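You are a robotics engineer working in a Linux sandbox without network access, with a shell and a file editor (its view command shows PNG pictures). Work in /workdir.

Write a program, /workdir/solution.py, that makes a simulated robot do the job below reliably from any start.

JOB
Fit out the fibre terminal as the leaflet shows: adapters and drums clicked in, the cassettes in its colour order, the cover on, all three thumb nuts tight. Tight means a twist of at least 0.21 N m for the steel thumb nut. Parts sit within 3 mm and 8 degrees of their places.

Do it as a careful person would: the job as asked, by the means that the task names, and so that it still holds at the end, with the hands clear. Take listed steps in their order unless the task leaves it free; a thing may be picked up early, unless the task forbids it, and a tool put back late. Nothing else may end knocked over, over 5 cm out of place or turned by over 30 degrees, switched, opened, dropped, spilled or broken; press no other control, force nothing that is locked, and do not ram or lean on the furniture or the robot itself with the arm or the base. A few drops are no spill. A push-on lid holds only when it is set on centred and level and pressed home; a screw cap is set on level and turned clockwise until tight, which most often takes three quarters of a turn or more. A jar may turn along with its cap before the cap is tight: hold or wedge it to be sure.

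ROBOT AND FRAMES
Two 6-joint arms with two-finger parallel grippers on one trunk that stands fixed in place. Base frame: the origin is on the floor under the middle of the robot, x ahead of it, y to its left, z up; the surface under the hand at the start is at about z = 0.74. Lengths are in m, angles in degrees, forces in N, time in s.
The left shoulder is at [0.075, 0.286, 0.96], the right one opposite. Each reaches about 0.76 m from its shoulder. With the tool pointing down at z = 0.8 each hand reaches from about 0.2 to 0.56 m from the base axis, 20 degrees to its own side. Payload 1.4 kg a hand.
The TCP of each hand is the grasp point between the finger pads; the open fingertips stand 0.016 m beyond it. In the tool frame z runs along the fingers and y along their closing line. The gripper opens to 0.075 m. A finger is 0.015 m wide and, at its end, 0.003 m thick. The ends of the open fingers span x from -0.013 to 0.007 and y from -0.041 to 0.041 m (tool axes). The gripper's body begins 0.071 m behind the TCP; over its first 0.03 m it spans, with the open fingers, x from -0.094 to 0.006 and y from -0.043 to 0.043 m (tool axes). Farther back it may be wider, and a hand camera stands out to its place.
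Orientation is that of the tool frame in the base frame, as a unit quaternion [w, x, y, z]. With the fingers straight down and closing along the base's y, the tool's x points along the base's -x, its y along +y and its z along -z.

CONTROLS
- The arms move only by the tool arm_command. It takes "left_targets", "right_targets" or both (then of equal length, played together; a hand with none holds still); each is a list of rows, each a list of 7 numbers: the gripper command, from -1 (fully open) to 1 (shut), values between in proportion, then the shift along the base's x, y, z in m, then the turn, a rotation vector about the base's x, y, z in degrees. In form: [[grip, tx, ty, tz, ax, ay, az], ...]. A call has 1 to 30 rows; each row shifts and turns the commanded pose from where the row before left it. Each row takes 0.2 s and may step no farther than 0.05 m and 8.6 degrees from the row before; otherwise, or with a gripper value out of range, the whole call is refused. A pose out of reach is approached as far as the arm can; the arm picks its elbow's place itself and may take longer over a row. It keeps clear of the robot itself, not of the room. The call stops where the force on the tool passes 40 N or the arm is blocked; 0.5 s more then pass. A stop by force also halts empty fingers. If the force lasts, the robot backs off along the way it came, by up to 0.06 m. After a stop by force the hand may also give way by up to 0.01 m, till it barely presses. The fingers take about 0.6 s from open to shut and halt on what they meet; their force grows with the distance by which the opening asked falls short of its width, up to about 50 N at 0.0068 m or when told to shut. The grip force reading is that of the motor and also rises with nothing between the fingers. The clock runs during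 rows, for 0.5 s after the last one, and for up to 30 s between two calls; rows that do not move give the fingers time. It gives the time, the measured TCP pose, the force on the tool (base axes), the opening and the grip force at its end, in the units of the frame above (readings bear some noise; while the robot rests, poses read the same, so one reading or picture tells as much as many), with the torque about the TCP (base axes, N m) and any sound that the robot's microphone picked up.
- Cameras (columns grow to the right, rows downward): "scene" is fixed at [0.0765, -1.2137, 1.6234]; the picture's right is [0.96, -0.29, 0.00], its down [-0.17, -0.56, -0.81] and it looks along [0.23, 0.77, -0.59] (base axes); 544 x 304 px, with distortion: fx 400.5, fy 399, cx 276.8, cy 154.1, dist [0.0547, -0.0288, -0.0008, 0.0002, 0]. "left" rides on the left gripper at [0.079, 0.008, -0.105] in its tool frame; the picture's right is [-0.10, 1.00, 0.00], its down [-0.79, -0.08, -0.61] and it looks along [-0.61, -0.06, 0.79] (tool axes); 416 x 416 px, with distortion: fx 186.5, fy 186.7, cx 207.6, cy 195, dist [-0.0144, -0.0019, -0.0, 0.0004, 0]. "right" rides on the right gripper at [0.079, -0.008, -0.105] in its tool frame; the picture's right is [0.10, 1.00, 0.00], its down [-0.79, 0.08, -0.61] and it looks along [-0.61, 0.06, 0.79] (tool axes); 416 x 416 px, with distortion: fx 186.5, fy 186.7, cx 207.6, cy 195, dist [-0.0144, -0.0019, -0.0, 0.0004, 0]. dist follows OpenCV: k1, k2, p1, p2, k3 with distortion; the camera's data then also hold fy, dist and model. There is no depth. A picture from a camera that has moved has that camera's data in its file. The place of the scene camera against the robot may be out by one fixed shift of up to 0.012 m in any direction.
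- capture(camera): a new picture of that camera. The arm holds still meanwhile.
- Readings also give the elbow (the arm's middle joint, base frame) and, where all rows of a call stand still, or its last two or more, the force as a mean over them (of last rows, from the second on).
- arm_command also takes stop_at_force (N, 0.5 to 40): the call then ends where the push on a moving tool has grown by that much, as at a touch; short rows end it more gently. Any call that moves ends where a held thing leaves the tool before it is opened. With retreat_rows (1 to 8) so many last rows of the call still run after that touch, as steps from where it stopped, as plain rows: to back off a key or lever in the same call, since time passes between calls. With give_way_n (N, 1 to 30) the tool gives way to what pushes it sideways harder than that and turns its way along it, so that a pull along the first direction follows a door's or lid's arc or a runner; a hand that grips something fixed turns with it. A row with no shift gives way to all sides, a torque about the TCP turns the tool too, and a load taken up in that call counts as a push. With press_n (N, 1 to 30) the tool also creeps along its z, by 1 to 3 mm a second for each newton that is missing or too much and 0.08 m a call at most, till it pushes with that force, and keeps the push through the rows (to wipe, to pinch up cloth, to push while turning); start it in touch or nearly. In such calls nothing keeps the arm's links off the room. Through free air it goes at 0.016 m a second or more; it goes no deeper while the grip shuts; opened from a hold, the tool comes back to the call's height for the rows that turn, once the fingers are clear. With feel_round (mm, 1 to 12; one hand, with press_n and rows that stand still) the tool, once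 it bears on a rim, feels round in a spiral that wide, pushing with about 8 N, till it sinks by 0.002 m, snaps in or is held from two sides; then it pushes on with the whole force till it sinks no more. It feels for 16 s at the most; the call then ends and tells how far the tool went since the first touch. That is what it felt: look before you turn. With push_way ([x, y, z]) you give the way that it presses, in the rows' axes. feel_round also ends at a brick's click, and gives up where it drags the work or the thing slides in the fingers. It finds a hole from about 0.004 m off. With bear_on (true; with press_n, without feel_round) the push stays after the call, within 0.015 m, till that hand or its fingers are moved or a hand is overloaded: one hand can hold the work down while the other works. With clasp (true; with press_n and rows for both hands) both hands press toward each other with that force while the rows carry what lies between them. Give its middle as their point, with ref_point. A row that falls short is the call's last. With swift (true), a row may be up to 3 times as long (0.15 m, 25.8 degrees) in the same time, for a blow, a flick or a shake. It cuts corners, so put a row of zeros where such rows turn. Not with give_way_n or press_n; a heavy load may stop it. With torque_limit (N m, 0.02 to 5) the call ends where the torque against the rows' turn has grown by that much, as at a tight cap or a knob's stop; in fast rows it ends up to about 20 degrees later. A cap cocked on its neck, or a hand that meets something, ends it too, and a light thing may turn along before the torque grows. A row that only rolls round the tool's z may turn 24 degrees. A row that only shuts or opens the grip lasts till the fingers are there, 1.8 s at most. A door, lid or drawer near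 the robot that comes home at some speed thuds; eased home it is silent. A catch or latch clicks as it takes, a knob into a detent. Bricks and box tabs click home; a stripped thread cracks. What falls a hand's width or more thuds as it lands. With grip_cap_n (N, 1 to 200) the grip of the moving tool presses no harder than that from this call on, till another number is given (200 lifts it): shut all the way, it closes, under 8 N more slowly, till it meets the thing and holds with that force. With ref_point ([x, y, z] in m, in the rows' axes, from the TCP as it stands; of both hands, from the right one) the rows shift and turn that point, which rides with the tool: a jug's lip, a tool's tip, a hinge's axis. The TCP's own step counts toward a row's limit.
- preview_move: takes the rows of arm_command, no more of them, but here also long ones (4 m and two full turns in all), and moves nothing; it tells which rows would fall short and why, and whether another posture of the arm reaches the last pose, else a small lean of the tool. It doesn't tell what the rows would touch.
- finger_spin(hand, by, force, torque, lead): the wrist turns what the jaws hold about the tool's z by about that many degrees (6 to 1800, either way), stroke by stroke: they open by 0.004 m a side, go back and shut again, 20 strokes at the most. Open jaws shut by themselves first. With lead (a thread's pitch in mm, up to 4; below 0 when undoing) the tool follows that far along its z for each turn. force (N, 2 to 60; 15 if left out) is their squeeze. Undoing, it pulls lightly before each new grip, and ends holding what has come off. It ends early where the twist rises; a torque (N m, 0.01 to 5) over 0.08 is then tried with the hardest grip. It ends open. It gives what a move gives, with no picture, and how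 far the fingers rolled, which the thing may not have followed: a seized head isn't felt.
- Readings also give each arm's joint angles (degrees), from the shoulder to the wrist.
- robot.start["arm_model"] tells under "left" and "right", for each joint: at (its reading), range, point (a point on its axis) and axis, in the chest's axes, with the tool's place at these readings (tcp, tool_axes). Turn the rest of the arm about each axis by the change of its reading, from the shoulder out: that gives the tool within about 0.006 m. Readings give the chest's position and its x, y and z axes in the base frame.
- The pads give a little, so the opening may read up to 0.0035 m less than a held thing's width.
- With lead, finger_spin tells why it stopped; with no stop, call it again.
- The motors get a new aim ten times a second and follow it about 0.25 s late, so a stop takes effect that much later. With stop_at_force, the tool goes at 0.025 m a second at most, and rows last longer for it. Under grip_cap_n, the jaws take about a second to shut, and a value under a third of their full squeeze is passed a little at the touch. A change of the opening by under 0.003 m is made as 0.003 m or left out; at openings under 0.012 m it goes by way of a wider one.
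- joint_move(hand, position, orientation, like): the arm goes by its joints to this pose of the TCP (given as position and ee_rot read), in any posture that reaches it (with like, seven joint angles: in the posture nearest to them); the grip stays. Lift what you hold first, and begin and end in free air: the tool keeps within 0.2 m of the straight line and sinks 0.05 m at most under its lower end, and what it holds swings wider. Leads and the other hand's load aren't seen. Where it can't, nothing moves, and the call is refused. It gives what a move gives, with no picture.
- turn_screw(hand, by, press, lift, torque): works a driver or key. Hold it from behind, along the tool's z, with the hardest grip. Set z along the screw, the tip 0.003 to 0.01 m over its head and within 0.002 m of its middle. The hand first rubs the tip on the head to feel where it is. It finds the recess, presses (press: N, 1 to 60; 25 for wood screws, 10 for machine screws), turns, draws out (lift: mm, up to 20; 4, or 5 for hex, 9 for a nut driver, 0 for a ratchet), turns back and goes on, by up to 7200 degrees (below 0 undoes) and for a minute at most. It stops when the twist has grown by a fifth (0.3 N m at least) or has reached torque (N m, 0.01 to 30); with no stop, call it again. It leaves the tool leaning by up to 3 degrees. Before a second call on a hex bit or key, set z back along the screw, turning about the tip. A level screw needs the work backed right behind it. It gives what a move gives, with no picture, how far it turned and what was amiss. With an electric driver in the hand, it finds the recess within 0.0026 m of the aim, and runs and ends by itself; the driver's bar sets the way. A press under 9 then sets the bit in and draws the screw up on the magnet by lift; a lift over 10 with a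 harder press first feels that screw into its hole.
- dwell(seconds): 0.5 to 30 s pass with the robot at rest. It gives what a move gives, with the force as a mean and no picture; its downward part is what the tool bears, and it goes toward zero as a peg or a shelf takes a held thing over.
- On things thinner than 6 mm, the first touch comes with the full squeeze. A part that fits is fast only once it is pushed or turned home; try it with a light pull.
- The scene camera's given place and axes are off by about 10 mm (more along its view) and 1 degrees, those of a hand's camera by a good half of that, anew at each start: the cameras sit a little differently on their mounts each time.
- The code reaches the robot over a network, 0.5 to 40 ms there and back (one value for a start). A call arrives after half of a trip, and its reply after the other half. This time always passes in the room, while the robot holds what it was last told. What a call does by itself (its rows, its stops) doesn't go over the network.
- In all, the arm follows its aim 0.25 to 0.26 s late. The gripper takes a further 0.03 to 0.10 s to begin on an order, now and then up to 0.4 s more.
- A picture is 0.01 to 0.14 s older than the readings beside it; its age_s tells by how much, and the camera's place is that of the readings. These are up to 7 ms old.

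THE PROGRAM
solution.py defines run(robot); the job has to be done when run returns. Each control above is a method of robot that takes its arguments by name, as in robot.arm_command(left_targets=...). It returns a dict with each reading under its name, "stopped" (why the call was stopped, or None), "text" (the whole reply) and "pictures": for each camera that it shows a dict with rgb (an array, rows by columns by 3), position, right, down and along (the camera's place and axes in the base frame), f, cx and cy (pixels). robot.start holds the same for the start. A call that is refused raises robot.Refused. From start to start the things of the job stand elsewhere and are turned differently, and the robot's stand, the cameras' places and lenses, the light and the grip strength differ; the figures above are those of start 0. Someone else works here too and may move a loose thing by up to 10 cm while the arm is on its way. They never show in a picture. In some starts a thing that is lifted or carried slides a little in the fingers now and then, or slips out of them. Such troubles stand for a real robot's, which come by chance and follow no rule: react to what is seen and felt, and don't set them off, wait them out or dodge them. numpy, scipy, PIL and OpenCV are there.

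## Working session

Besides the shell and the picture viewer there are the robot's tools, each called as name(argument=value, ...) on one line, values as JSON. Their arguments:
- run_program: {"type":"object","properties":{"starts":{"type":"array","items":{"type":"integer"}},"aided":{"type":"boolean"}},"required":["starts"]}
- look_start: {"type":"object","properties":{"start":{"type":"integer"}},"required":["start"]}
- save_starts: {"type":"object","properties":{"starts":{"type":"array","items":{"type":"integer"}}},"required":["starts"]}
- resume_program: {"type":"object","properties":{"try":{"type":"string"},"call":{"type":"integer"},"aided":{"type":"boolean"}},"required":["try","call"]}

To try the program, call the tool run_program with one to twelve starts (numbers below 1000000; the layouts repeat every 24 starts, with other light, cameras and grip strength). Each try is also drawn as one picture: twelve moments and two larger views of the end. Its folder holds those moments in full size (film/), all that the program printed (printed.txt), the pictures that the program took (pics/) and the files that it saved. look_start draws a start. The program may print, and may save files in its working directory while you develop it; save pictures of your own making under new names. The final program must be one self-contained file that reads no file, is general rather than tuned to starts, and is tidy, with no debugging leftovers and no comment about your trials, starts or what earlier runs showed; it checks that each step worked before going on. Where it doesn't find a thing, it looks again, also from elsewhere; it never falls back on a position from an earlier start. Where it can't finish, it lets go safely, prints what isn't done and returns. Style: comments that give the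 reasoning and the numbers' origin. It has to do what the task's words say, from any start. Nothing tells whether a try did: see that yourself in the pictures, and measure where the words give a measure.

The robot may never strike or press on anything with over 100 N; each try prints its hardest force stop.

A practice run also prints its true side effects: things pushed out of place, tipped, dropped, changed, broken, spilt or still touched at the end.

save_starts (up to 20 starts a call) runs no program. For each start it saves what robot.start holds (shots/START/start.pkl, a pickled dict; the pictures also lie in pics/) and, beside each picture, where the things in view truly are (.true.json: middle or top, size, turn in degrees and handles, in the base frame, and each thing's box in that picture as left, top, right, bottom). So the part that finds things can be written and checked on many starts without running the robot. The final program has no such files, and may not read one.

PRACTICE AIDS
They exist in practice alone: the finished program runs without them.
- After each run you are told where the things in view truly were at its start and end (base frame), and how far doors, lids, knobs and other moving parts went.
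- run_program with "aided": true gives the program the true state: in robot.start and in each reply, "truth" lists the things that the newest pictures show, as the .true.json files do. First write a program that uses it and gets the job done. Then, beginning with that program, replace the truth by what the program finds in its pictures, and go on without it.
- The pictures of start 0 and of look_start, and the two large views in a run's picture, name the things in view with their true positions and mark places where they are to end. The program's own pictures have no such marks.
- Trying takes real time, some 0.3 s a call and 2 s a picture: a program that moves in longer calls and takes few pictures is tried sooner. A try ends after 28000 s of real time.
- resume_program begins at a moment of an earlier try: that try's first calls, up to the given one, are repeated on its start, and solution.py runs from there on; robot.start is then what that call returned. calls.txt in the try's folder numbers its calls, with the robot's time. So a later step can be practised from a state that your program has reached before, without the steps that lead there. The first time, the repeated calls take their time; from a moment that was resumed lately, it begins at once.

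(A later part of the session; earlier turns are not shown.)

```bash
cd /workdir; cat src/h_plan.py | tail -n +331
```

```text
            nodes = nodes[room > np.clip(room[0] + 40, 30, 75)]
        for old in self.housing.former:
            nodes = nodes[misplaced(poses[nodes], old) > 18]
        if len(steps) > 1 and steps[-2][0].kind is COVER:  # with the cover on, the walls cannot be held
            steps = steps[:-2] + [steps[-2] + steps[-1]]
        scores, alive = self.varied(lengths[nodes] / 80), np.arange(len(nodes))
        for n, step in enumerate(steps):
            if not len(alive):
                break
            costs = np.array([self.seat_costs(seat, poses[nodes[alive]]) for seat in step])
            served = np.isfinite(costs).all(0)
            if n == 0 and not away_from:
                in_part = np.isfinite(costs).any(0) & (step[0].kind is not COVER)
                scores[alive] += np.where(served, 0, np.where(in_part, 10, np.inf))
            alive = alive[served]
            scores[alive] += costs[:, served].mean(0) / 4 - 2
        scores[alive] -= 4
        if not np.isfinite(scores).any():
            self.fitters.clear()
            for kind in {seat.kind for seat in steps[0] if not away_from}:
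                self.leniency[kind] += 7
            raise Trouble("there is no better place for the housing")
        DEV('PLAN place', DEV.xyw(self.housing.pose), '->', DEV.xyw(poses[nodes[scores.argmin()]]), lengths[nodes[scores.argmin()]], 'all' * (scores.argmin() in alive), len(nodes))  #dbg
        return nodes[scores.argmin()]

    def relocate(self, away_from=None, steps=None):
        """Slide the housing to a better place, clearing the way and changing grips as needed."""
        self.housing.former.append(self.housing.pose)
        self.misfits.clear()
        poses, lengths, before = self.housing_paths()
        node = self.choose_place(poses, lengths, away_from, steps or self.open_steps())
        path = [node]
        while before[path[0]] >= 0:
            path.insert(0, before[path[0]])
        path = poses[path]
        lane = [Thing(HOUSING, pose) for pose in path[::2]] + [Thing(HOUSING, path[-1])]
        for _ in range(16):
            path = path[misplaced(path, self.housing.pose).argmin():]
            ahead = np.array([self.housing.pose, *path[min(1, len(path) - 1):]])
            self.find_lost()
            hit = [t for t in self.loose if t.gap(HOUSING, ahead).min() < min(14, t.gap(HOUSING, ahead[:1])[0] - 2)]
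            if not hit:
                grip, count = self.best_slide(ahead)
                hit = grip.blockers
            if hit:
                self.transfer(hit[0], keep_clear=lane, waiting=[self.housing])
            else:
                DEV('PLAN slide', grip.arm.name, grip.hold.tilt, count, len(ahead))  #dbg
                self.slide(grip, ahead[:count])
                if count == len(ahead):
                    return

    def best_slide(self, path):
        """The grip on the housing that serves best along the path, and for how many of its poses."""
        options = []
        for arm, hold in itertools.product(self.arms, BY_HANDLE if self.covered else HOUSING.holds):
            for heading, pose in zip(hold.headings, hold.poses):
                tools = path @ pose
                inside = [t for t in self.obstacles() if t.seat or t.aboard or t is self.housing]
                room = self.clearance(arm, tools[:1], hold.width + 20, inside)
                costs = effort(arm, hold, tools, spare=8) + crowding(room)
                count = int(np.isfinite(costs).cumprod().sum())
                if count > 1:
                    costs, blockers = self.rated(arm, tools[:count], hold.width + 20, costs[:count], ignored=inside)
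                    count = int(np.isfinite(costs).cumprod().sum())
                    count = min([i for i in blockers if i > 1] + [count])
                if count > 1:
                    # A pull or push through the middle turns the housing least against the pads.
                    way = (path[count - 1] - path[0])[:2, 3]
                    lever = (tools[0] - path[0])[:2, 3]
                    skew = abs(lever[0] * way[1] - lever[1] * way[0]) / (np.linalg.norm(way) + 40)
                    cost = self.varied(costs[:count].mean() + skew / 50 + 8 * (1 - count / len(path)))
                    options.append((Grip(cost, arm, hold, heading, blockers[0] + blockers[1]), count))
        if not options:
            raise Trouble("the housing cannot be held")
        return min(options, key=lambda option: option[0].cost)

    # ---- missing parts

    def find_lost(self):
        if self.housing_in_doubt:
            self.seek_housing(self.nearest_arm(self.housing.pose[:3, 3]))
            self.housing_in_doubt = False
        if self.lost:
            thing, self.lost, known = self.lost, None, len(self.things)
            self.look_for(thing.kind, thing.pose[:3, 3] * [1, 1, 0])
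            if len(self.things) == known:  # unknown, it might be run into
                self.search(thing.kind)

    def look_for(self, kind, place):
        """Look round a place for a part, standing or else fallen."""
        arm, shots, known = self.nearest_arm(place), [], sum(t.kind is kind for t in self.things)
        for turn in (0, 60, -60):
            shots.append(self.look_at(arm, place, 245, turn))
            self.take_stock(shots[-1:])
            if sum(t.kind is kind for t in self.things) > known:
                return self.tumbled.discard(kind)
        if kind is COVER or any(self.holds_nut(seat, shots) for seat in self.open_steps()[0] if seat.kind is kind is NUT):
            return
        pose = self.hunt(kind, place, shots)
        if pose is not None:
            self.enter(kind, pose)

    def holds_nut(self, seat, shots):
        """Whether a missing nut has stayed on this stud, where its colour does not give it away.
        Up to 0.6 of its edges are found on a bare stud, too."""
        if seat.thing:
            return False
        self.things.append(Thing(NUT, seat.pose))
        self.assign(seat, self.things[-1])
        if np.mean(sorted((self.seen_seated(shot, seat, 15) or [0])[0] for shot in shots)[1:]) < 0.63:
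            self.forget(seat.thing)
        else:
            self.tumbled.discard(NUT)
        return bool(seat.thing)

    def enter(self, kind, pose):
        """Take note of a part that has been found after a fall. It may have fallen onto its seat."""
        thing, middle = Thing(kind, levelled(pose)), apply(pose, kind.middle)
        self.things.append(thing)
        self.tumbled.discard(kind)
        upright = pose[2, 2] > np.cos(15 * DEG)
        for seat in self.open_steps()[0]:
            x, y, z = apply(inverse(self.place_of(seat, 0)), middle) - kind.middle
            square = kind.round or abs(wrapped(yaw_of(pose) - yaw_of(self.housing.pose), np.pi)) < 8 * DEG
            if seat.kind is kind and not seat.thing and upright and square and np.hypot(x, y) < 3.5 and z < seat.depth + 4:
                return self.assign(seat, thing)
        thing.aboard = bool(HOUSING.beyond(self.housing.pose, middle) < 0)
        if thing.aboard or not upright:
            thing.pose = flat(*middle[:2], yaw_of(pose), apply(pose, kind.skin[0])[:, 2].max() - kind.height)
            thing.lie = inverse(thing.pose) @ pose

    def search(self, kind):
        """Look over the whole table for a part, and closer where something odd shows.
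        After each third search in vain the housing is moved, as it may hide the part."""
        shots, known = self.survey(), len(self.things)
        self.take_stock(shots)
        if len(self.things) == known and kind is not COVER:
            for point in self.suspects(self.clues(shots, kind), np.r_[np.mean(self.table, 0), 0], 640, 4):
                if len(self.things) == known:
                    self.look_for(kind, point * [1, 1, 0])
        if len(self.things) == known:
            self.searches += 1
            if self.searches % 3 == 0:
                self.mirages = []
                rear = apply(self.housing.pose, HOUSING.corners)[:, 0].max()
                self.relocate(away_from=[Thing(NUT, flat(rear, self.housing.pose[1, 3]))])
            raise Trouble(f"the {kind.name} is not to be seen")

    # ---- the job

    def advance(self, seats):
        """One action for these seats, which may be fitted in any order."""
        self.find_lost()
        for thing in self.things:
            if thing.fallen:
                return self.transfer(thing)
        for seat in seats:
            if seat.thing:
                return self.secure(seat)
        if self.errand:
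            wanted, place = self.errand
            near = [t for t in self.loose if t.kind is wanted.kind and apart(t.pose, wanted.pose) < 200]
            if near:
                return self.transfer(min(near, key=lambda t: apart(t.pose, wanted.pose)), keep_clear=[place])
            self.errand = None
        if seats[0].kind is COVER:  # once it is on, the housing is twice as high and hard to move
            if NUT in self.missing:
                return self.search(NUT)
            margin = [Thing(HOUSING, moved(self.housing.pose, 35 * way)) for way in circle(4)]
            for thing in (thing for thing in self.loose if thing.kind is NUT):
                if self.housing.gap(NUT, thing.pose[None])[0] < 35 or not self.picks(thing):
                    return self.transfer(thing, keep_clear=margin)
        options, stray = [], []
        picks = {thing: self.picks(thing) for thing in self.loose if any(seat.kind is thing.kind for seat in seats)}
        if not picks:
            return self.search(seats[0].kind)
        for order, seat in enumerate(seats):
            fits = self.fits(seat)
            if seat.kind is COVER and not all(self.fits(nut) for nut in self.steps[-1]):
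                continue
            for thing in picks:
                if thing.kind is seat.kind and fits:
                    stray.append((not picks[thing], fits[0].cost, thing, fits))
                    options += [(pick.cost + fit.cost + 0.3 * order, thing, pick, seat, fit, fits)
                                for pick, fit in itertools.product(picks[thing], fits)
                                if pick.arm is fit.arm and pick.hold is fit.hold]
        if not stray:
            return self.relocate()
        if not options:
            return self.transfer(*min(stray, key=lambda option: option[:2])[2:])
        cost, thing, pick, seat, fit, fits = min(options, key=lambda option: option[0])
        if cost > 7 and self.best_spot(thing, picks[thing], fits)[0] + STAGING < cost:
            return self.transfer(thing, fits)
        blockers = pick.blockers + fit.blockers
        if set(blockers) - {thing}:
            return self.transfer((set(blockers) - {thing}).pop(), keep_clear=[self.housing, thing], waiting=[thing])
        DEV('PLAN fit', seat.name, pick.arm.name, pick.hold.tilt, pick.cost, fit.cost)  #dbg
        self.take(thing, pick)
        self.misfits[seat, fit.arm, fit.hold] += 1
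        (self.start_thread if seat.kind is NUT else self.fit)(seat, fit)
        self.misfits.clear()

    def secure(self, seat):
        """Press home a part that is on its seat but has not clicked or is not right down."""
        if seat.kind is NUT:
            fits = [fit for fit in self.fits(seat) if not fit.blockers]
            if not fits:
                return self.relocate()
            self.misfits[seat, fits[0].arm, fits[0].hold] += 1
            self.screw(seat, fits[0])
            return self.misfits.clear()
        options = []
        for arm in self.arms:
            yaw, tilt = mesh(np.arange(0, 360, 15) * DEG, np.array([0, 8, 16, 24]) * DEG)
            tools = frame(R=pointing(yaw, tilt)) @ inverse(TIP)
            tools = seat.pose @ moved(tools, seat.kind.button - np.outer(tip_height(tools), UP))
            world = self.housing.pose @ tools
            costs = np.where(arm.leeway(world) > 0, tilt / DEG / 10 + np.maximum(20 - arm.leeway(world), 0) / 10, np.inf)
            costs = self.varied(self.rated(arm, raised(world, 3), SHUT, costs, ignored=[seat.thing])[0])
            options.append((costs.min(), arm, tools[costs.argmin()]))
        cost, arm, tool = min(options, key=lambda option: option[0])
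        if not np.isfinite(cost):
            return self.relocate()
        seat.tries += 1
        clicked = self.poke(seat, arm, tool)
        # A part that is right down and has borne the hardest push twice cannot click any more.
        seat.fast = seat.fast and (clicked or seat.tries > 1)

    def recover(self):
        """Put down whatever is held. What is caught stays where it is, or it would lift the housing."""
        for arm in (arm for arm in self.arms if not arm.thing and arm.asked == SHUT):
            arm.jaws(arm.opening + GAPE)  # they may have caught something
        for arm in (arm for arm in self.arms if arm.thing):
            if arm.opening < arm.hold.width - 7:
                self.dropped(arm)
            thing, seat, self.engaged = arm.thing, self.engaged, None
            if arm.load[2, 3] < OVER_POSTS - 10:
                start = arm.goal = arm.tool
                with contextlib.suppress(Stopped):
                    arm.line(raised(start, 17))
                DEV('test lift', arm.tool[2, 3] - start[2, 3])  #dbg
                if arm.tool[2, 3] - start[2, 3] < 7:
                    arm.line(start)
                    self.let_go(arm, seat)
                    return None if seat else self.lose_sight(thing, tumbled=True)
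            spot = self.best_spot(thing, [Grip(0, arm, arm.hold, 0, [])], ())[2]
            self.put(arm, self.taken_from if spot is None else spot)

    def get_bearings(self):
        """Map the table and all that is loose on it, with a second round if something is missing or doubtful."""
        if self.table:
            self.seek_housing(self.nearest_arm(self.housing.pose[:3, 3]))
        else:
            self.calibrate()
        shots = self.survey()
        self.things = [thing for thing in self.things if thing not in self.loose or thing.fallen]
        self.map_table(shots)
        self.take_stock(shots, least=0.35)
        if self.missing:
            self.take_stock(shots + self.survey())

    def attempt(self, action):
        """Whether the action went through without a setback."""
        try:
            action()
            return True
        except (Trouble, self.refusal) as trouble:
            print("Setback:", trouble)
            DEV('TROUBLE', trouble)  #dbg
            self.unrest += 1
            return False
        except Exception:  #dbg
            DEV.crash()  #dbg
            self.unrest += 1  #dbg

    def work(self):
        """Go on till all is done, or till 30 actions in a row have brought no part home."""
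        if not any(self.attempt(self.get_bearings) for _ in range(3)):
            return
        idle, done = 0, 0
        while self.open_steps() and idle < 30:
            if self.attempt(self.recover):
                # When nothing has worked for long, the map itself may be wrong.
                stale = idle in (12, 22) and self.unrest > 8
                self.attempt(self.get_bearings if stale else lambda: self.advance(self.open_steps()[0]))
            count = sum(seat.fast for step in self.steps for seat in step)
            idle, self.unrest = idle + 1, self.unrest + 0.5 * (idle > 6)
            if count > done:
                idle, done, self.unrest, self.housing.former = 0, count, 0, []

    def finish(self):
        """Leave nothing in the hands, and both of them clear of the work."""
        any(self.attempt(self.recover) for _ in range(3))
        for arm in self.arms:
            any(self.attempt(lambda: self.park(arm)) for _ in range(2))


def run(robot):
    robot = DEV.watch(robot)  #dbg
    job = Job(robot)
    DEV.job(job)  #dbg
    try:
        job.work()
    finally:
        job.finish()
    left = [seat.name for step in job.open_steps() for seat in step]
    print("Not done: " + ", ".join(left) if left else "The terminal is fitted out.")
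    DEV.save()  #dbg
```

```bash
cd /workdir; cat src/f_bench.py
```

```text
# --------------------------------------------------------------- the bench

CROSSING = 112  # least height of a hand between places: the handle of the fitted cover is 90 high
SURE = 0.57  # true sightings of a part from close by score over 0.6, chance fits under 0.55


def misplaced(A, B):
    """How far the housing's corners lie apart at two poses, or at one and each of many."""
    return np.linalg.norm(apply(A, HOUSING.corners) - apply(B, HOUSING.corners), axis=-1).max(-1)


class Thing:
    """A part, at a pose on the bench or on its seat in the housing, or a fixture.

    The pose of a fallen part is an upright stand-in with the same middle and top.
    """

    def __init__(self, kind, pose):
        self.kind, self.pose, self.seat = kind, pose, None
        self.held = False
        self.former = []  # poses that it was moved away from
        self.lie = None  # of a fallen part: its true pose in the stand-in's axes
        self.aboard = False  # whether it has fallen into the housing

    @property
    def fallen(self):
        return self.lie is not None

    @property
    def place(self):
        """Its true pose, whichever way up it lies."""
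        return self.pose @ self.lie if self.fallen else self.pose

    def gap(self, kind, poses):
        """Room in plan view between this thing and one of that kind at each pose, up to 80 mm."""
        room = np.minimum(self.kind.beyond(self.pose, poses[:, :3, 3]) - kind.radius, 80)
        near = room < 80
        inside = room[near] + kind.radius - kind.half.min()
        room[near] = np.minimum(kind.beyond(poses[near], apply(self.pose, self.kind.outline)).min(-1), inside)
        return np.minimum(room, 80)


class Bench:
    """What is known of the work place, and how the cameras find it out."""

    def __init__(self, robot):
        self.arms = [Arm(robot, name) for name in SHOULDERS]
        self.housing = Thing(HOUSING, flat(540, 0))  # only where to look first
        self.things = []
        self.mirages = []  # things that a closer look did not find
        self.tumbled = set()  # kinds of which the missing part may lie any way up
        self.fixtures = [Thing(TRUNK, np.eye(4))]
        self.strip = self.leaflet = self.table = None
        self.parked = set()
        self.surveys = 0

    @property
    def loose(self):
        return [thing for thing in self.things if not (thing.seat or thing.held or thing.aboard)]

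    @property
    def missing(self):
        return [kind for kind in KINDS if sum(thing.kind is kind for thing in self.things) < kind.count]

    def set_housing(self, pose):
        for thing in self.things:
            if thing.seat or thing.aboard:
                thing.pose = pose @ (thing.seat.pose if thing.seat else inverse(self.housing.pose) @ thing.pose)
        self.housing.pose = pose

    def assign(self, seat, thing):
        seat.thing, seat.fast, seat.tries = thing, False, 0
        thing.seat, thing.pose = seat, self.housing.pose @ seat.pose

    def forget(self, thing):
        self.things.remove(thing)
        if thing.seat:
            thing.seat.thing, thing.seat.fast = None, False

    def obstacles(self, *but):
        return [t for t in [self.housing] + self.things + self.fixtures if t not in but and not t.held]

    def screens(self, *but):
        """Things that may hide others from a camera."""
        return [(t.kind.shape, t.place) for t in self.things if t not in but and not t.held and t.kind is not COVER]

    def on_table(self, kind, poses):
        """How far the footprint lies inside the table's edges at each pose."""
        corners = apply(poses, kind.outline if kind.round else kind.corners)[..., :2]
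        return np.minimum(corners - self.table[0], self.table[1] - corners).min((-1, -2))

    def clearance(self, arm, poses, opening, obstacles, own=None, lean=0.04):
        """The least room round the hand at each pose, beyond a margin, up to 8 mm.

        The margin is 1.5 mm at the fingertips and grows with the distance from
        them, for a tool that leans two degrees more than it should. If the hand comes
        for a part of its own, nothing else may be between the jaws or hide it from the camera;
        but to get at one that has fallen into the housing, the fingers may even brush the walls.
        """
        points = hand_points(opening, arm.mount)
        solid = len(points)
        if own and not own.aboard:
            jaws = np.transpose(mesh((-5, 5), span(opening / 2, 4), [10]))
            points = np.vstack([points, jaws, np.linspace((0, 0, -8), arm.mount[:3, 3], 16)])
        margin = (-1.5 if own and own.aboard else 1.5) + lean * np.linalg.norm(points - TIP[:3, 3], axis=1)
        world = apply(poses, points)
        room = np.where(points[:, 2] < 0, world[..., 2], np.inf)
        for thing in obstacles:
            hull = thing.kind.hull
            if len(poses) and apart(poses, thing.pose).min() < hull.radius + 200:
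                local = apply(inverse(thing.place), world)
                near = ((local > hull.low - 15) & (local < hull.high + 15)).all(-1)
                near[:, solid:] &= thing is not own
                room[near] = np.minimum(room[near], hull.distance(local[near]))
        return np.minimum((room - margin).min(1), 8)

    # ---- moving a camera about

    def look(self, arm):
        return arm.look([(t.kind.hull if t.kind is COVER else t.kind.shape, t.place) for t in self.obstacles()])

    def travel(self, arm, goal, opening=None):
        """Take one hand to a pose, with the other out of its way."""
        for other in self.arms:
            if other is not arm:
                self.park(other)
        self.parked.discard(arm)
        # At the crossing height the leaflet has leant 40 mm back from its foot.
        fence = apply(self.leaflet.pose, LEAFLET.outline)[:, 0].min() + 20 if self.leaflet else np.inf
        arm.cross(goal, CROSSING, fence, opening)

    def park(self, arm):
        if arm not in self.parked:
            arm.cross(frame([270, 420 * arm.side, 230], pointing(25 * DEG * arm.side, 0)), CROSSING, np.inf)
            self.parked.add(arm)

    def vantages(self, arm, target, distances):
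        """Poses that show the target from these distances, 16 degrees from the tool's z,
        in the half of the picture that the fingers leave free; also their tilts and rolls."""
        heading = np.arctan2(*(target - arm.shoulder)[1::-1])
        yaw, tilt, roll, distance = mesh(heading + span(30, 30) * DEG, np.arange(0, 41, 8) * DEG,
                                         span(90, 30) * DEG, distances)
        R = pointing(yaw, tilt, roll)
        sight = arm.mount[:3, 3] + np.outer(distance, [-np.sin(16 * DEG), 0, np.cos(16 * DEG)])
        poses = frame(target - np.einsum("nij,nj->ni", R, sight), R)
        good = (arm.leeway(poses) > 5) & (poses[:, 2, 3] > CROSSING) & (poses[:, 1, 3] * arm.side > -170)
        good[good] = self.clearance(arm, raised(poses[good], -25), WIDEST, self.obstacles()) > 5
        return poses[good], tilt[good], roll[good]

    def look_at(self, arm, target, distance, turn=0.0):
        """A picture of the target from as steeply above as may be, with a roll near turn (degrees)."""
        poses, tilt, roll = self.vantages(arm, np.asarray(target, float), np.multiply(distance, [1, 1.2, 1.5, 1.9]))
        if not len(poses):
            raise Trouble(f"the {arm.name} camera cannot get a view")
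        far = np.linalg.norm(poses[:, :3, 3] - target, axis=1)
        best = poses[np.argmin(tilt / DEG + 0.25 * abs(roll / DEG - turn) + 0.15 * far)]
        self.travel(arm, best, None if arm.thing else WIDEST)
        return self.look(arm)

    def nearest_arm(self, point):
        return min(self.arms, key=lambda arm: abs(arm.shoulder[1] - point[1]) + 80 * (arm in self.parked))

    # ---- the housing, and the arms' errors

    @property
    def covered(self):
        return any(thing.seat and thing.kind is COVER for thing in self.things)

    def sight_housing(self, shot, reach, others=()):
        """The housing as this picture shows it near where it is expected, or None."""
        # The cover dims the housing's own edges, so under it the coloured parts are fitted too.
        # In milky reflections as few as 0.4 of all edges are then found, and 0.3 by chance.
        dimmed = 0.16 * (self.covered or any(thing.held and thing.kind is COVER for thing in self.things))
        inside = [thing for thing in self.things if dimmed and thing.seat and (thing.seat.fast or thing.kind is COVER)]
        shape = assembly(*(thing.seat for thing in inside))
        others = self.screens(*inside) + list(others)
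        best = (None, 0)
        for reach in sorted({reach, 25}):
            pose, share = refind_housing(shot, self.housing.pose, reach, others, shape=shape)
            DEV.fit(shot, 'closed' if self.covered else 'housing', pose, share)  #dbg
            DEV('housing', DEV.six(step_to(self.housing.pose, pose)), share)  #dbg
            # A fit that barely moves the housing needs less evidence than one that does.
            moved_by = misplaced(pose, self.housing.pose)
            level = not self.table or (abs(pose[2, 3]) < 12 and pose[2, 2] > np.cos(3 * DEG))
            merit = level * (share + dimmed - (0.54 if moved_by < 7 else 0.63))
            best = max(best, (pose, merit), key=lambda result: result[1])
            if merit > 0.14 + dimmed / 2:
                break
        return best[0]

    def seek_housing(self, arm):
        """Look for the housing from one place after another; the picture and its pose in it."""
        for dx, dy, turn in ((0, 0, 0), (0, 0, -60), (-70, 50, 30), (70, -50, -30), (-70, -70, 0), (70, 70, 60)):
            shot = self.look_at(arm, self.housing.pose[:3, 3] + [dx, dy, 0], 360, turn * arm.side)
            pose = self.sight_housing(shot, 25)
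            pose = find_housing(shot) if pose is None else pose
            if pose is not None:
                self.set_housing(levelled(pose))
                return shot, pose
        raise Trouble("the housing is not to be seen")

    def calibrate(self):
        """Find each arm's joint offsets from views of the housing in very different postures."""
        sightings = []
        for arm in self.arms:
            shot = Shot(arm.robot.start["pictures"][arm.name], arm)
            arm.balance = arm.balance * shot.white_balance()
            arm.find_fingers([shot])
        for arm in self.arms:
            shot, pose = self.seek_housing(arm)
            own = [(shot, inverse(shot.pose) @ pose)]
            poses = self.vantages(arm, self.housing.pose[:3, 3], (270, 350))[0]
            angles = backward(arm.shoulder, poses)[0] * [3, 2, 2, 1.5, 1.5, 0.5]  # by their usual ranges
            chosen = [np.linalg.norm(angles - angles.mean(0), axis=1).argmax()]
            while len(chosen) < 7:
                chosen.append(np.linalg.norm(angles[:, None] - angles[chosen], axis=2).min(1).argmax())
            for i in sorted(chosen, key=lambda i: angles[i, 5] * arm.side):
                self.fit_arms(sightings + own)
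                self.travel(arm, poses[i])
                shot = self.look(arm)
                pose = self.sight_housing(shot, 25)
                pose = find_housing(shot) if pose is None else pose
                if pose is not None:
                    own.append((shot, inverse(shot.pose) @ pose))
            arm.find_fingers([shot for shot, _ in own])
            sightings += own
        self.fit_arms(sightings)

    def fit_arms(self, sightings):
        """Joint offsets, camera leans and the housing's place that best explain the sightings.

        A sighting is good to about 1 mm and 0.25 degrees, and one far off counts for little.
        Offsets are expected within 3 degrees, a camera's lean about the fingertips within 0.4.
        """
        def unpack(x):
            for arm, part in zip(self.arms, x[3:].reshape(2, 9)):
                arm.offsets, arm.lean = part[:6], part[6:]
            return flat(*x[:3])

        def misses(x):
            housing = unpack(x)
            steps = [step_to(housing, shot.arm.true_pose(shot.q) @ shot.arm.mount @ seen) for shot, seen in sightings]
            steps = np.array(steps) / np.repeat([1, 0.25 * DEG], 3)
            size = (steps ** 2).mean(1, keepdims=True) / 6 + 1e-9
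            steps *= np.sqrt(np.log1p(size) / size)
            return np.r_[steps.ravel(), x[3:] / np.tile(np.repeat([3, 0.4], [6, 3]) * DEG, 2)]

        x = np.concatenate([self.housing.pose[:2, 3], [yaw_of(self.housing.pose)]]
                           + [np.r_[arm.offsets, arm.lean] for arm in self.arms])
        result = least_squares(misses, x, x_scale=np.r_[100, 100, np.ones(19)], method="lm", xtol=1e-4, ftol=1e-4)
        self.set_housing(unpack(result.x))
        DEV('fit_arms', len(sightings), result.x[:2], result.x[2:] / DEG, 'rms', np.sqrt((result.fun[:-18].reshape(-1, 6) ** 2).mean(1)))  #dbg

    # ---- the table and the loose parts

    def survey(self):
        """Pictures of the whole table. Each further survey takes them from other places."""
        x, y, turn = ((0, 0, 0), (-50, 70, 60), (50, -60, -60), (0, 110, -30))[self.surveys % 4]
        self.surveys += 1
        places = ((500, 130), (340, 130), (340, 400), (500, 400), (660, 400), (660, 130))
        return [self.look_at(arm, [a + x, (b + y) * arm.side, 0], 330, turn)
                for arm in sorted(self.arms, key=lambda arm: arm in self.parked) for a, b in places]

    def map_table(self, shots):
        """Find the table's edges, the dark strip and the leaflet, steep views counting most."""
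        xs, ys = np.arange(150, 1000, 3), np.arange(-800, 800, 3)

        def level(z):
            return np.stack(np.broadcast_arrays(xs[:, None], ys, z), -1)

        def share(colour, z):
            grid, votes, weights = level(z), 0, 1e-4
            for shot in shots:
                way = shot.pose[:3, 3] - grid
                weight = shot.shows(grid) * (way[..., 2] / np.linalg.norm(way, axis=-1)) ** 8
                votes = votes + weight * shot.sample(shot.pixels(grid), shot.colours[colour].astype(np.float32))
                weights = weights + weight
            return votes / weights

        bare = share("table", 0)
        front = xs[np.argmax(bare[:, abs(ys) < 450].mean(1) > 0.5)]
        sides = ys[bare[(xs > front) & (xs < front + 450)].mean(0) > 0.5]
        self.table = [[front, sides.min()], [front + 640, sides.max()]]
        # The strip lies along the front edge, and the leaflet stands at the back. Unlike
        # the black parts, the strip is narrow; and nowhere along it does the table show.
        depth = (xs[:, None] - front) * (ys > sides.min() + 20) * (ys < sides.max() - 20)
        depth = depth * (HOUSING.beyond(self.housing.pose, level(0)) > 15)
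        flanks = np.roll(bare, 6, 0) * np.roll(bare, -6, 0)
        narrow = share("black", STRIP.height) * (0.3 + flanks) + 0.5 * share("green", 17) - 1.5 * bare
        narrow = np.where((depth > 30) & (depth < 130), narrow, -1)
        self.strip = Thing(STRIP, best_oblong(narrow, xs, ys, STRIP.half - [0, 2], (6, 12), 90 + span(4, 1)))
        taken = (1 - 2 * bare) * (depth > 390) * (depth < 640)
        self.leaflet = Thing(LEAFLET, best_oblong(taken, xs, ys, LEAFLET.half - [5, 0], (0, 20), -90 + span(12, 1.5)))
        self.fixtures[1:] = [self.strip, self.leaflet]
        DEV('table', np.ravel(self.table), 'strip', DEV.xyw(self.strip.pose), 'leaflet', DEV.xyw(self.leaflet.pose))  #dbg

    def rests(self, kind, pose):
        """How a part at about this pose may be lying: as it is or, if it is an adapter,
        flat on the table, flat across the strip, or leaning on the strip's end."""
        along, across, _ = (inverse(self.strip.pose) @ pose)[:3, 3]
        past_end = abs(along) - STRIP.half[0]
        if kind not in (SINGLE, TWIN) or abs(across) > 20 or past_end > 25:
            return [pose]
        square = yaw_of(pose) + wrapped(yaw_of(self.strip.pose) - yaw_of(pose), np.pi)
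        rests = [flat(*pose[:2, 3], yaw, STRIP.height) for yaw in (yaw_of(pose), square) if past_end < 10]
        if past_end > -15:
            outward = np.sign(along * np.cos(square - yaw_of(self.strip.pose)))
            rests += [flat(*pose[:2, 3], square, 6) @ frame(R=rot(1, outward * tilt * DEG)) for tilt in (16, 25)]
        return rests + [levelled(pose)] * bool(past_end > 0)

    def sight(self, shot, kind, pose, reach, others, akin=True):
        """A loose part's pose in a picture, within reach of a guess, and how sure that is (up to 1).

        It is sought by its colours and, as glare may bleach them, then by its edges.
        """
        poses = around(pose, span(reach, max(2, reach / 10)), [0] if kind.round else span(reach / 2, 3))
        found = self.sight_at(shot, kind, best_painted(shot, kind, poses, others, akin)[0], others, akin)
        if found[1] < SURE and reach > 5:
            pose = poses[shot.scan(kind.shape, poses, others).argmax()]
            found = max(found, self.sight_at(shot, kind, pose, others, akin), key=lambda result: result[1])
        return found

    def sight_at(self, shot, kind, pose, others, akin):
        results = []
        for rest in self.rests(kind, pose):
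            level = rest[2, 2] > np.cos(8 * DEG)
            rest = slid_along_view(shot, pose, step_to(pose, rest))
            poses = around(rest, span(4, max(1, kind.radius / 80)), [0] if kind.round else span(min(8, 400 / kind.radius), 1.5))
            found, share = shot.search(kind.shape, poses, STANDING if level else LEANING, others)
            match = paint_match(shot, kind, found[None], others, akin)[0][0]
            DEV.fit(shot, kind.name, found, share, f'm{match:.2f}')  #dbg
            # The fit may have drifted along the view, and a round part's turn means nothing.
            found = slid_along_view(shot, found, np.r_[found[:3, :3].T @ UP * (rest - found)[2, 3], 0, 0, 0])
            found = frame(found[:3, 3], rest[:3, :3]) if kind.round else levelled(found, rest[2, 3]) if level else found
            # Edges and colours should agree, but very good edges will do alone. The cover's are faint.
            share += 0.15 * (kind is COVER)
            results.append((found, np.clip(match + 0.1, share - 0.3, share) + 0.05 * level))
        return max(results, key=lambda result: result[1])

    def take_stock(self, shots, least=0.0):
        """Add the parts that these pictures show, with at least this merit, and that are not yet known.

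        A true part shows in most of the pictures that have its place in view, though up to
        30 mm elsewhere; steep views count most.
        """
        def weight(shot, pose):
            return (1 + (apart(shot.pose, pose) / shot.pose[2, 3]) ** 2) ** -2

        def namesakes(pose):
            near = [min(spots[shot], key=lambda s: apart(s[1], pose), default=None) for shot in shots]
            return [(shot, s) for shot, s in zip(shots, near) if s and apart(s[1], pose) < 30]

        def support(pose):
            votes = {shot: match for shot, (match, _) in namesakes(pose)}
            views = [shot for shot in shots if shot in votes or paint_match(shot, kind, pose[None], screens)[1][0] > 1]
            return np.average([votes.get(shot, 0) for shot in views] + [0], weights=[weight(s, pose) for s in views] + [0.1])

        def claim(pose):
            for shot, taken in namesakes(pose):
                spots[shot] = [s for s in spots[shot] if s is not taken]

        def trust(pose):
            return 0.6 ** sum(t.kind is kind and apart(t.pose, pose) < 20 for t in self.mirages)

        # Upside down, a small part has much the same colours, so it is left to a closer search.
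        for kind in (kind for kind in self.missing if kind not in self.tumbled):
            known = [thing for thing in self.things if thing.kind is kind]
            screens = self.screens(*known) + [(HOUSING.shape, self.housing.pose)]
            spots = {shot: spot(shot, kind, 0, screens) for shot in shots}
            for thing in known:
                claim(thing.pose)
            found = []
            while len(found) < kind.count - len(known) + 2:
                rated = [(support(pose) * match ** 0.5 * trust(pose), weight(shot, pose), shot, pose)
                         for shot in shots for match, pose in spots[shot] if self.is_vacant(kind, pose)]
                score, _, shot, pose = max(rated, key=lambda r: r[0] * r[1] ** 0.3, default=(0, 0, 0, 0))
                if score < 0.25:
                    break
                claim(pose)
                pose, sureness = self.sight(shot, kind, pose, 4, screens, akin=False)
                DEV.stock(kind, score, pose, sureness)  #dbg
                found += [(score * sureness, pose)] if sureness > max(0.42, least / score) else []
            for _, pose in sorted(found, key=lambda f: -f[0]):
                if kind in self.missing and self.is_vacant(kind, pose):
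                    self.things.append(Thing(kind, pose))

    def is_vacant(self, kind, pose):
        """Whether a part could lie here: on the table, and not in something else."""
        others = [t for t in self.obstacles() if t is not self.strip or kind not in (SINGLE, TWIN)]
        return self.on_table(kind, pose) > -15 and all(
            t.gap(kind, pose[None])[0] > -7 - kind.radius / 8 and t.kind.beyond(t.pose, pose[:3, 3]) > 6 for t in others)

    # ---- fallen parts

    def clues(self, shots, kind, but=None):
        """The first picture that shows the housing places it, and the others are brought into agreement."""
        sightings = [(shot, self.sight_housing(shot, 15)) for shot in shots if shot.shows(self.housing.pose[None, :3, 3])[0]]
        for i, (shot, pose) in enumerate(sighting for sighting in sightings if sighting[1] is not None):
            self.set_housing(self.housing.pose if i else levelled(pose))
            shot.pose, shot.tool = self.housing.pose @ inverse(pose) @ [shot.pose, shot.tool]
        return [Clues(shot, kind, self.obstacles(but)) for shot in shots]

    def suspects(self, clues, place, reach, count):
        """Points within reach of a place where a fallen part may be, the likeliest first."""
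        kind = clues[0].kind
        points = np.transpose(mesh(span(reach, 4), span(reach, 4), (8, 16, 26, 38, 52, 68, 84))) + place
        points = points[(points[:, :2] > self.table[0]).all(1) & (points[:, :2] < self.table[1]).all(1)]
        points = points[(points[:, 2] < 20) | (HOUSING.beyond(self.housing.pose, points) < 8)]
        points = points[LEAFLET.beyond(self.leaflet.pose, points) > -20]
        votes, views = np.sum([clue.votes(points) for clue in clues], 0)
        scores, found = votes / (views + 1) - points[:, 2] / 1500, []
        for mirage in (thing for thing in self.mirages if thing.kind is kind and thing.fallen):
            scores[apart(frame(points), mirage.pose) < 15] *= 0.6
        while len(found) < count and scores.max(initial=0) > 0.1:
            found.append(points[scores.argmax()])
            DEV('suspect', found[-1], scores.max())  #dbg
            scores[np.linalg.norm((points - found[-1]) * [1, 1, 0.4], axis=1) < 8 + kind.radius] = 0
        return found

    def hunt(self, kind, place, shots):
        """The pose of a fallen part in pictures of a place from three sides, or None.

        Steel hardly stands out from the housing, but round parts are quick to try at many places.
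        True finds are more than 0.5 sure in the two better pictures, chance fits less.
        """
        clues = self.clues(shots, kind)
        points = self.suspects(clues, place, 140, 14 if kind.round else 3)
        if not points:
            return None
        pose = best_lie(clues, points, all_attitudes(kind), max(6, 0.4 * kind.radius), self.housing.pose)
        DEV('lie', kind.name, DEV.xyw(pose), [round(float(clue.sureness(pose)), 2) for clue in clues])  #dbg
        return pose if np.mean(sorted(clue.sureness(pose) for clue in clues)[1:]) > 0.5 else None

    def sight_fallen(self, shot, thing, reach):
        """Like sight, for the stand-in of a fallen part."""
        clue, = self.clues([shot], thing.kind, thing)
        lie, offsets = thing.place, span(reach - 4, 10)
        middle = apply(lie, thing.kind.middle)
        pose = best_lie([clue], middle + patch(offsets, offsets, 0), [lie[:3, :3]], 6, self.housing.pose)
        return moved(thing.pose, apply(pose, thing.kind.middle) - middle), clue.sureness(pose) + 0.12
```

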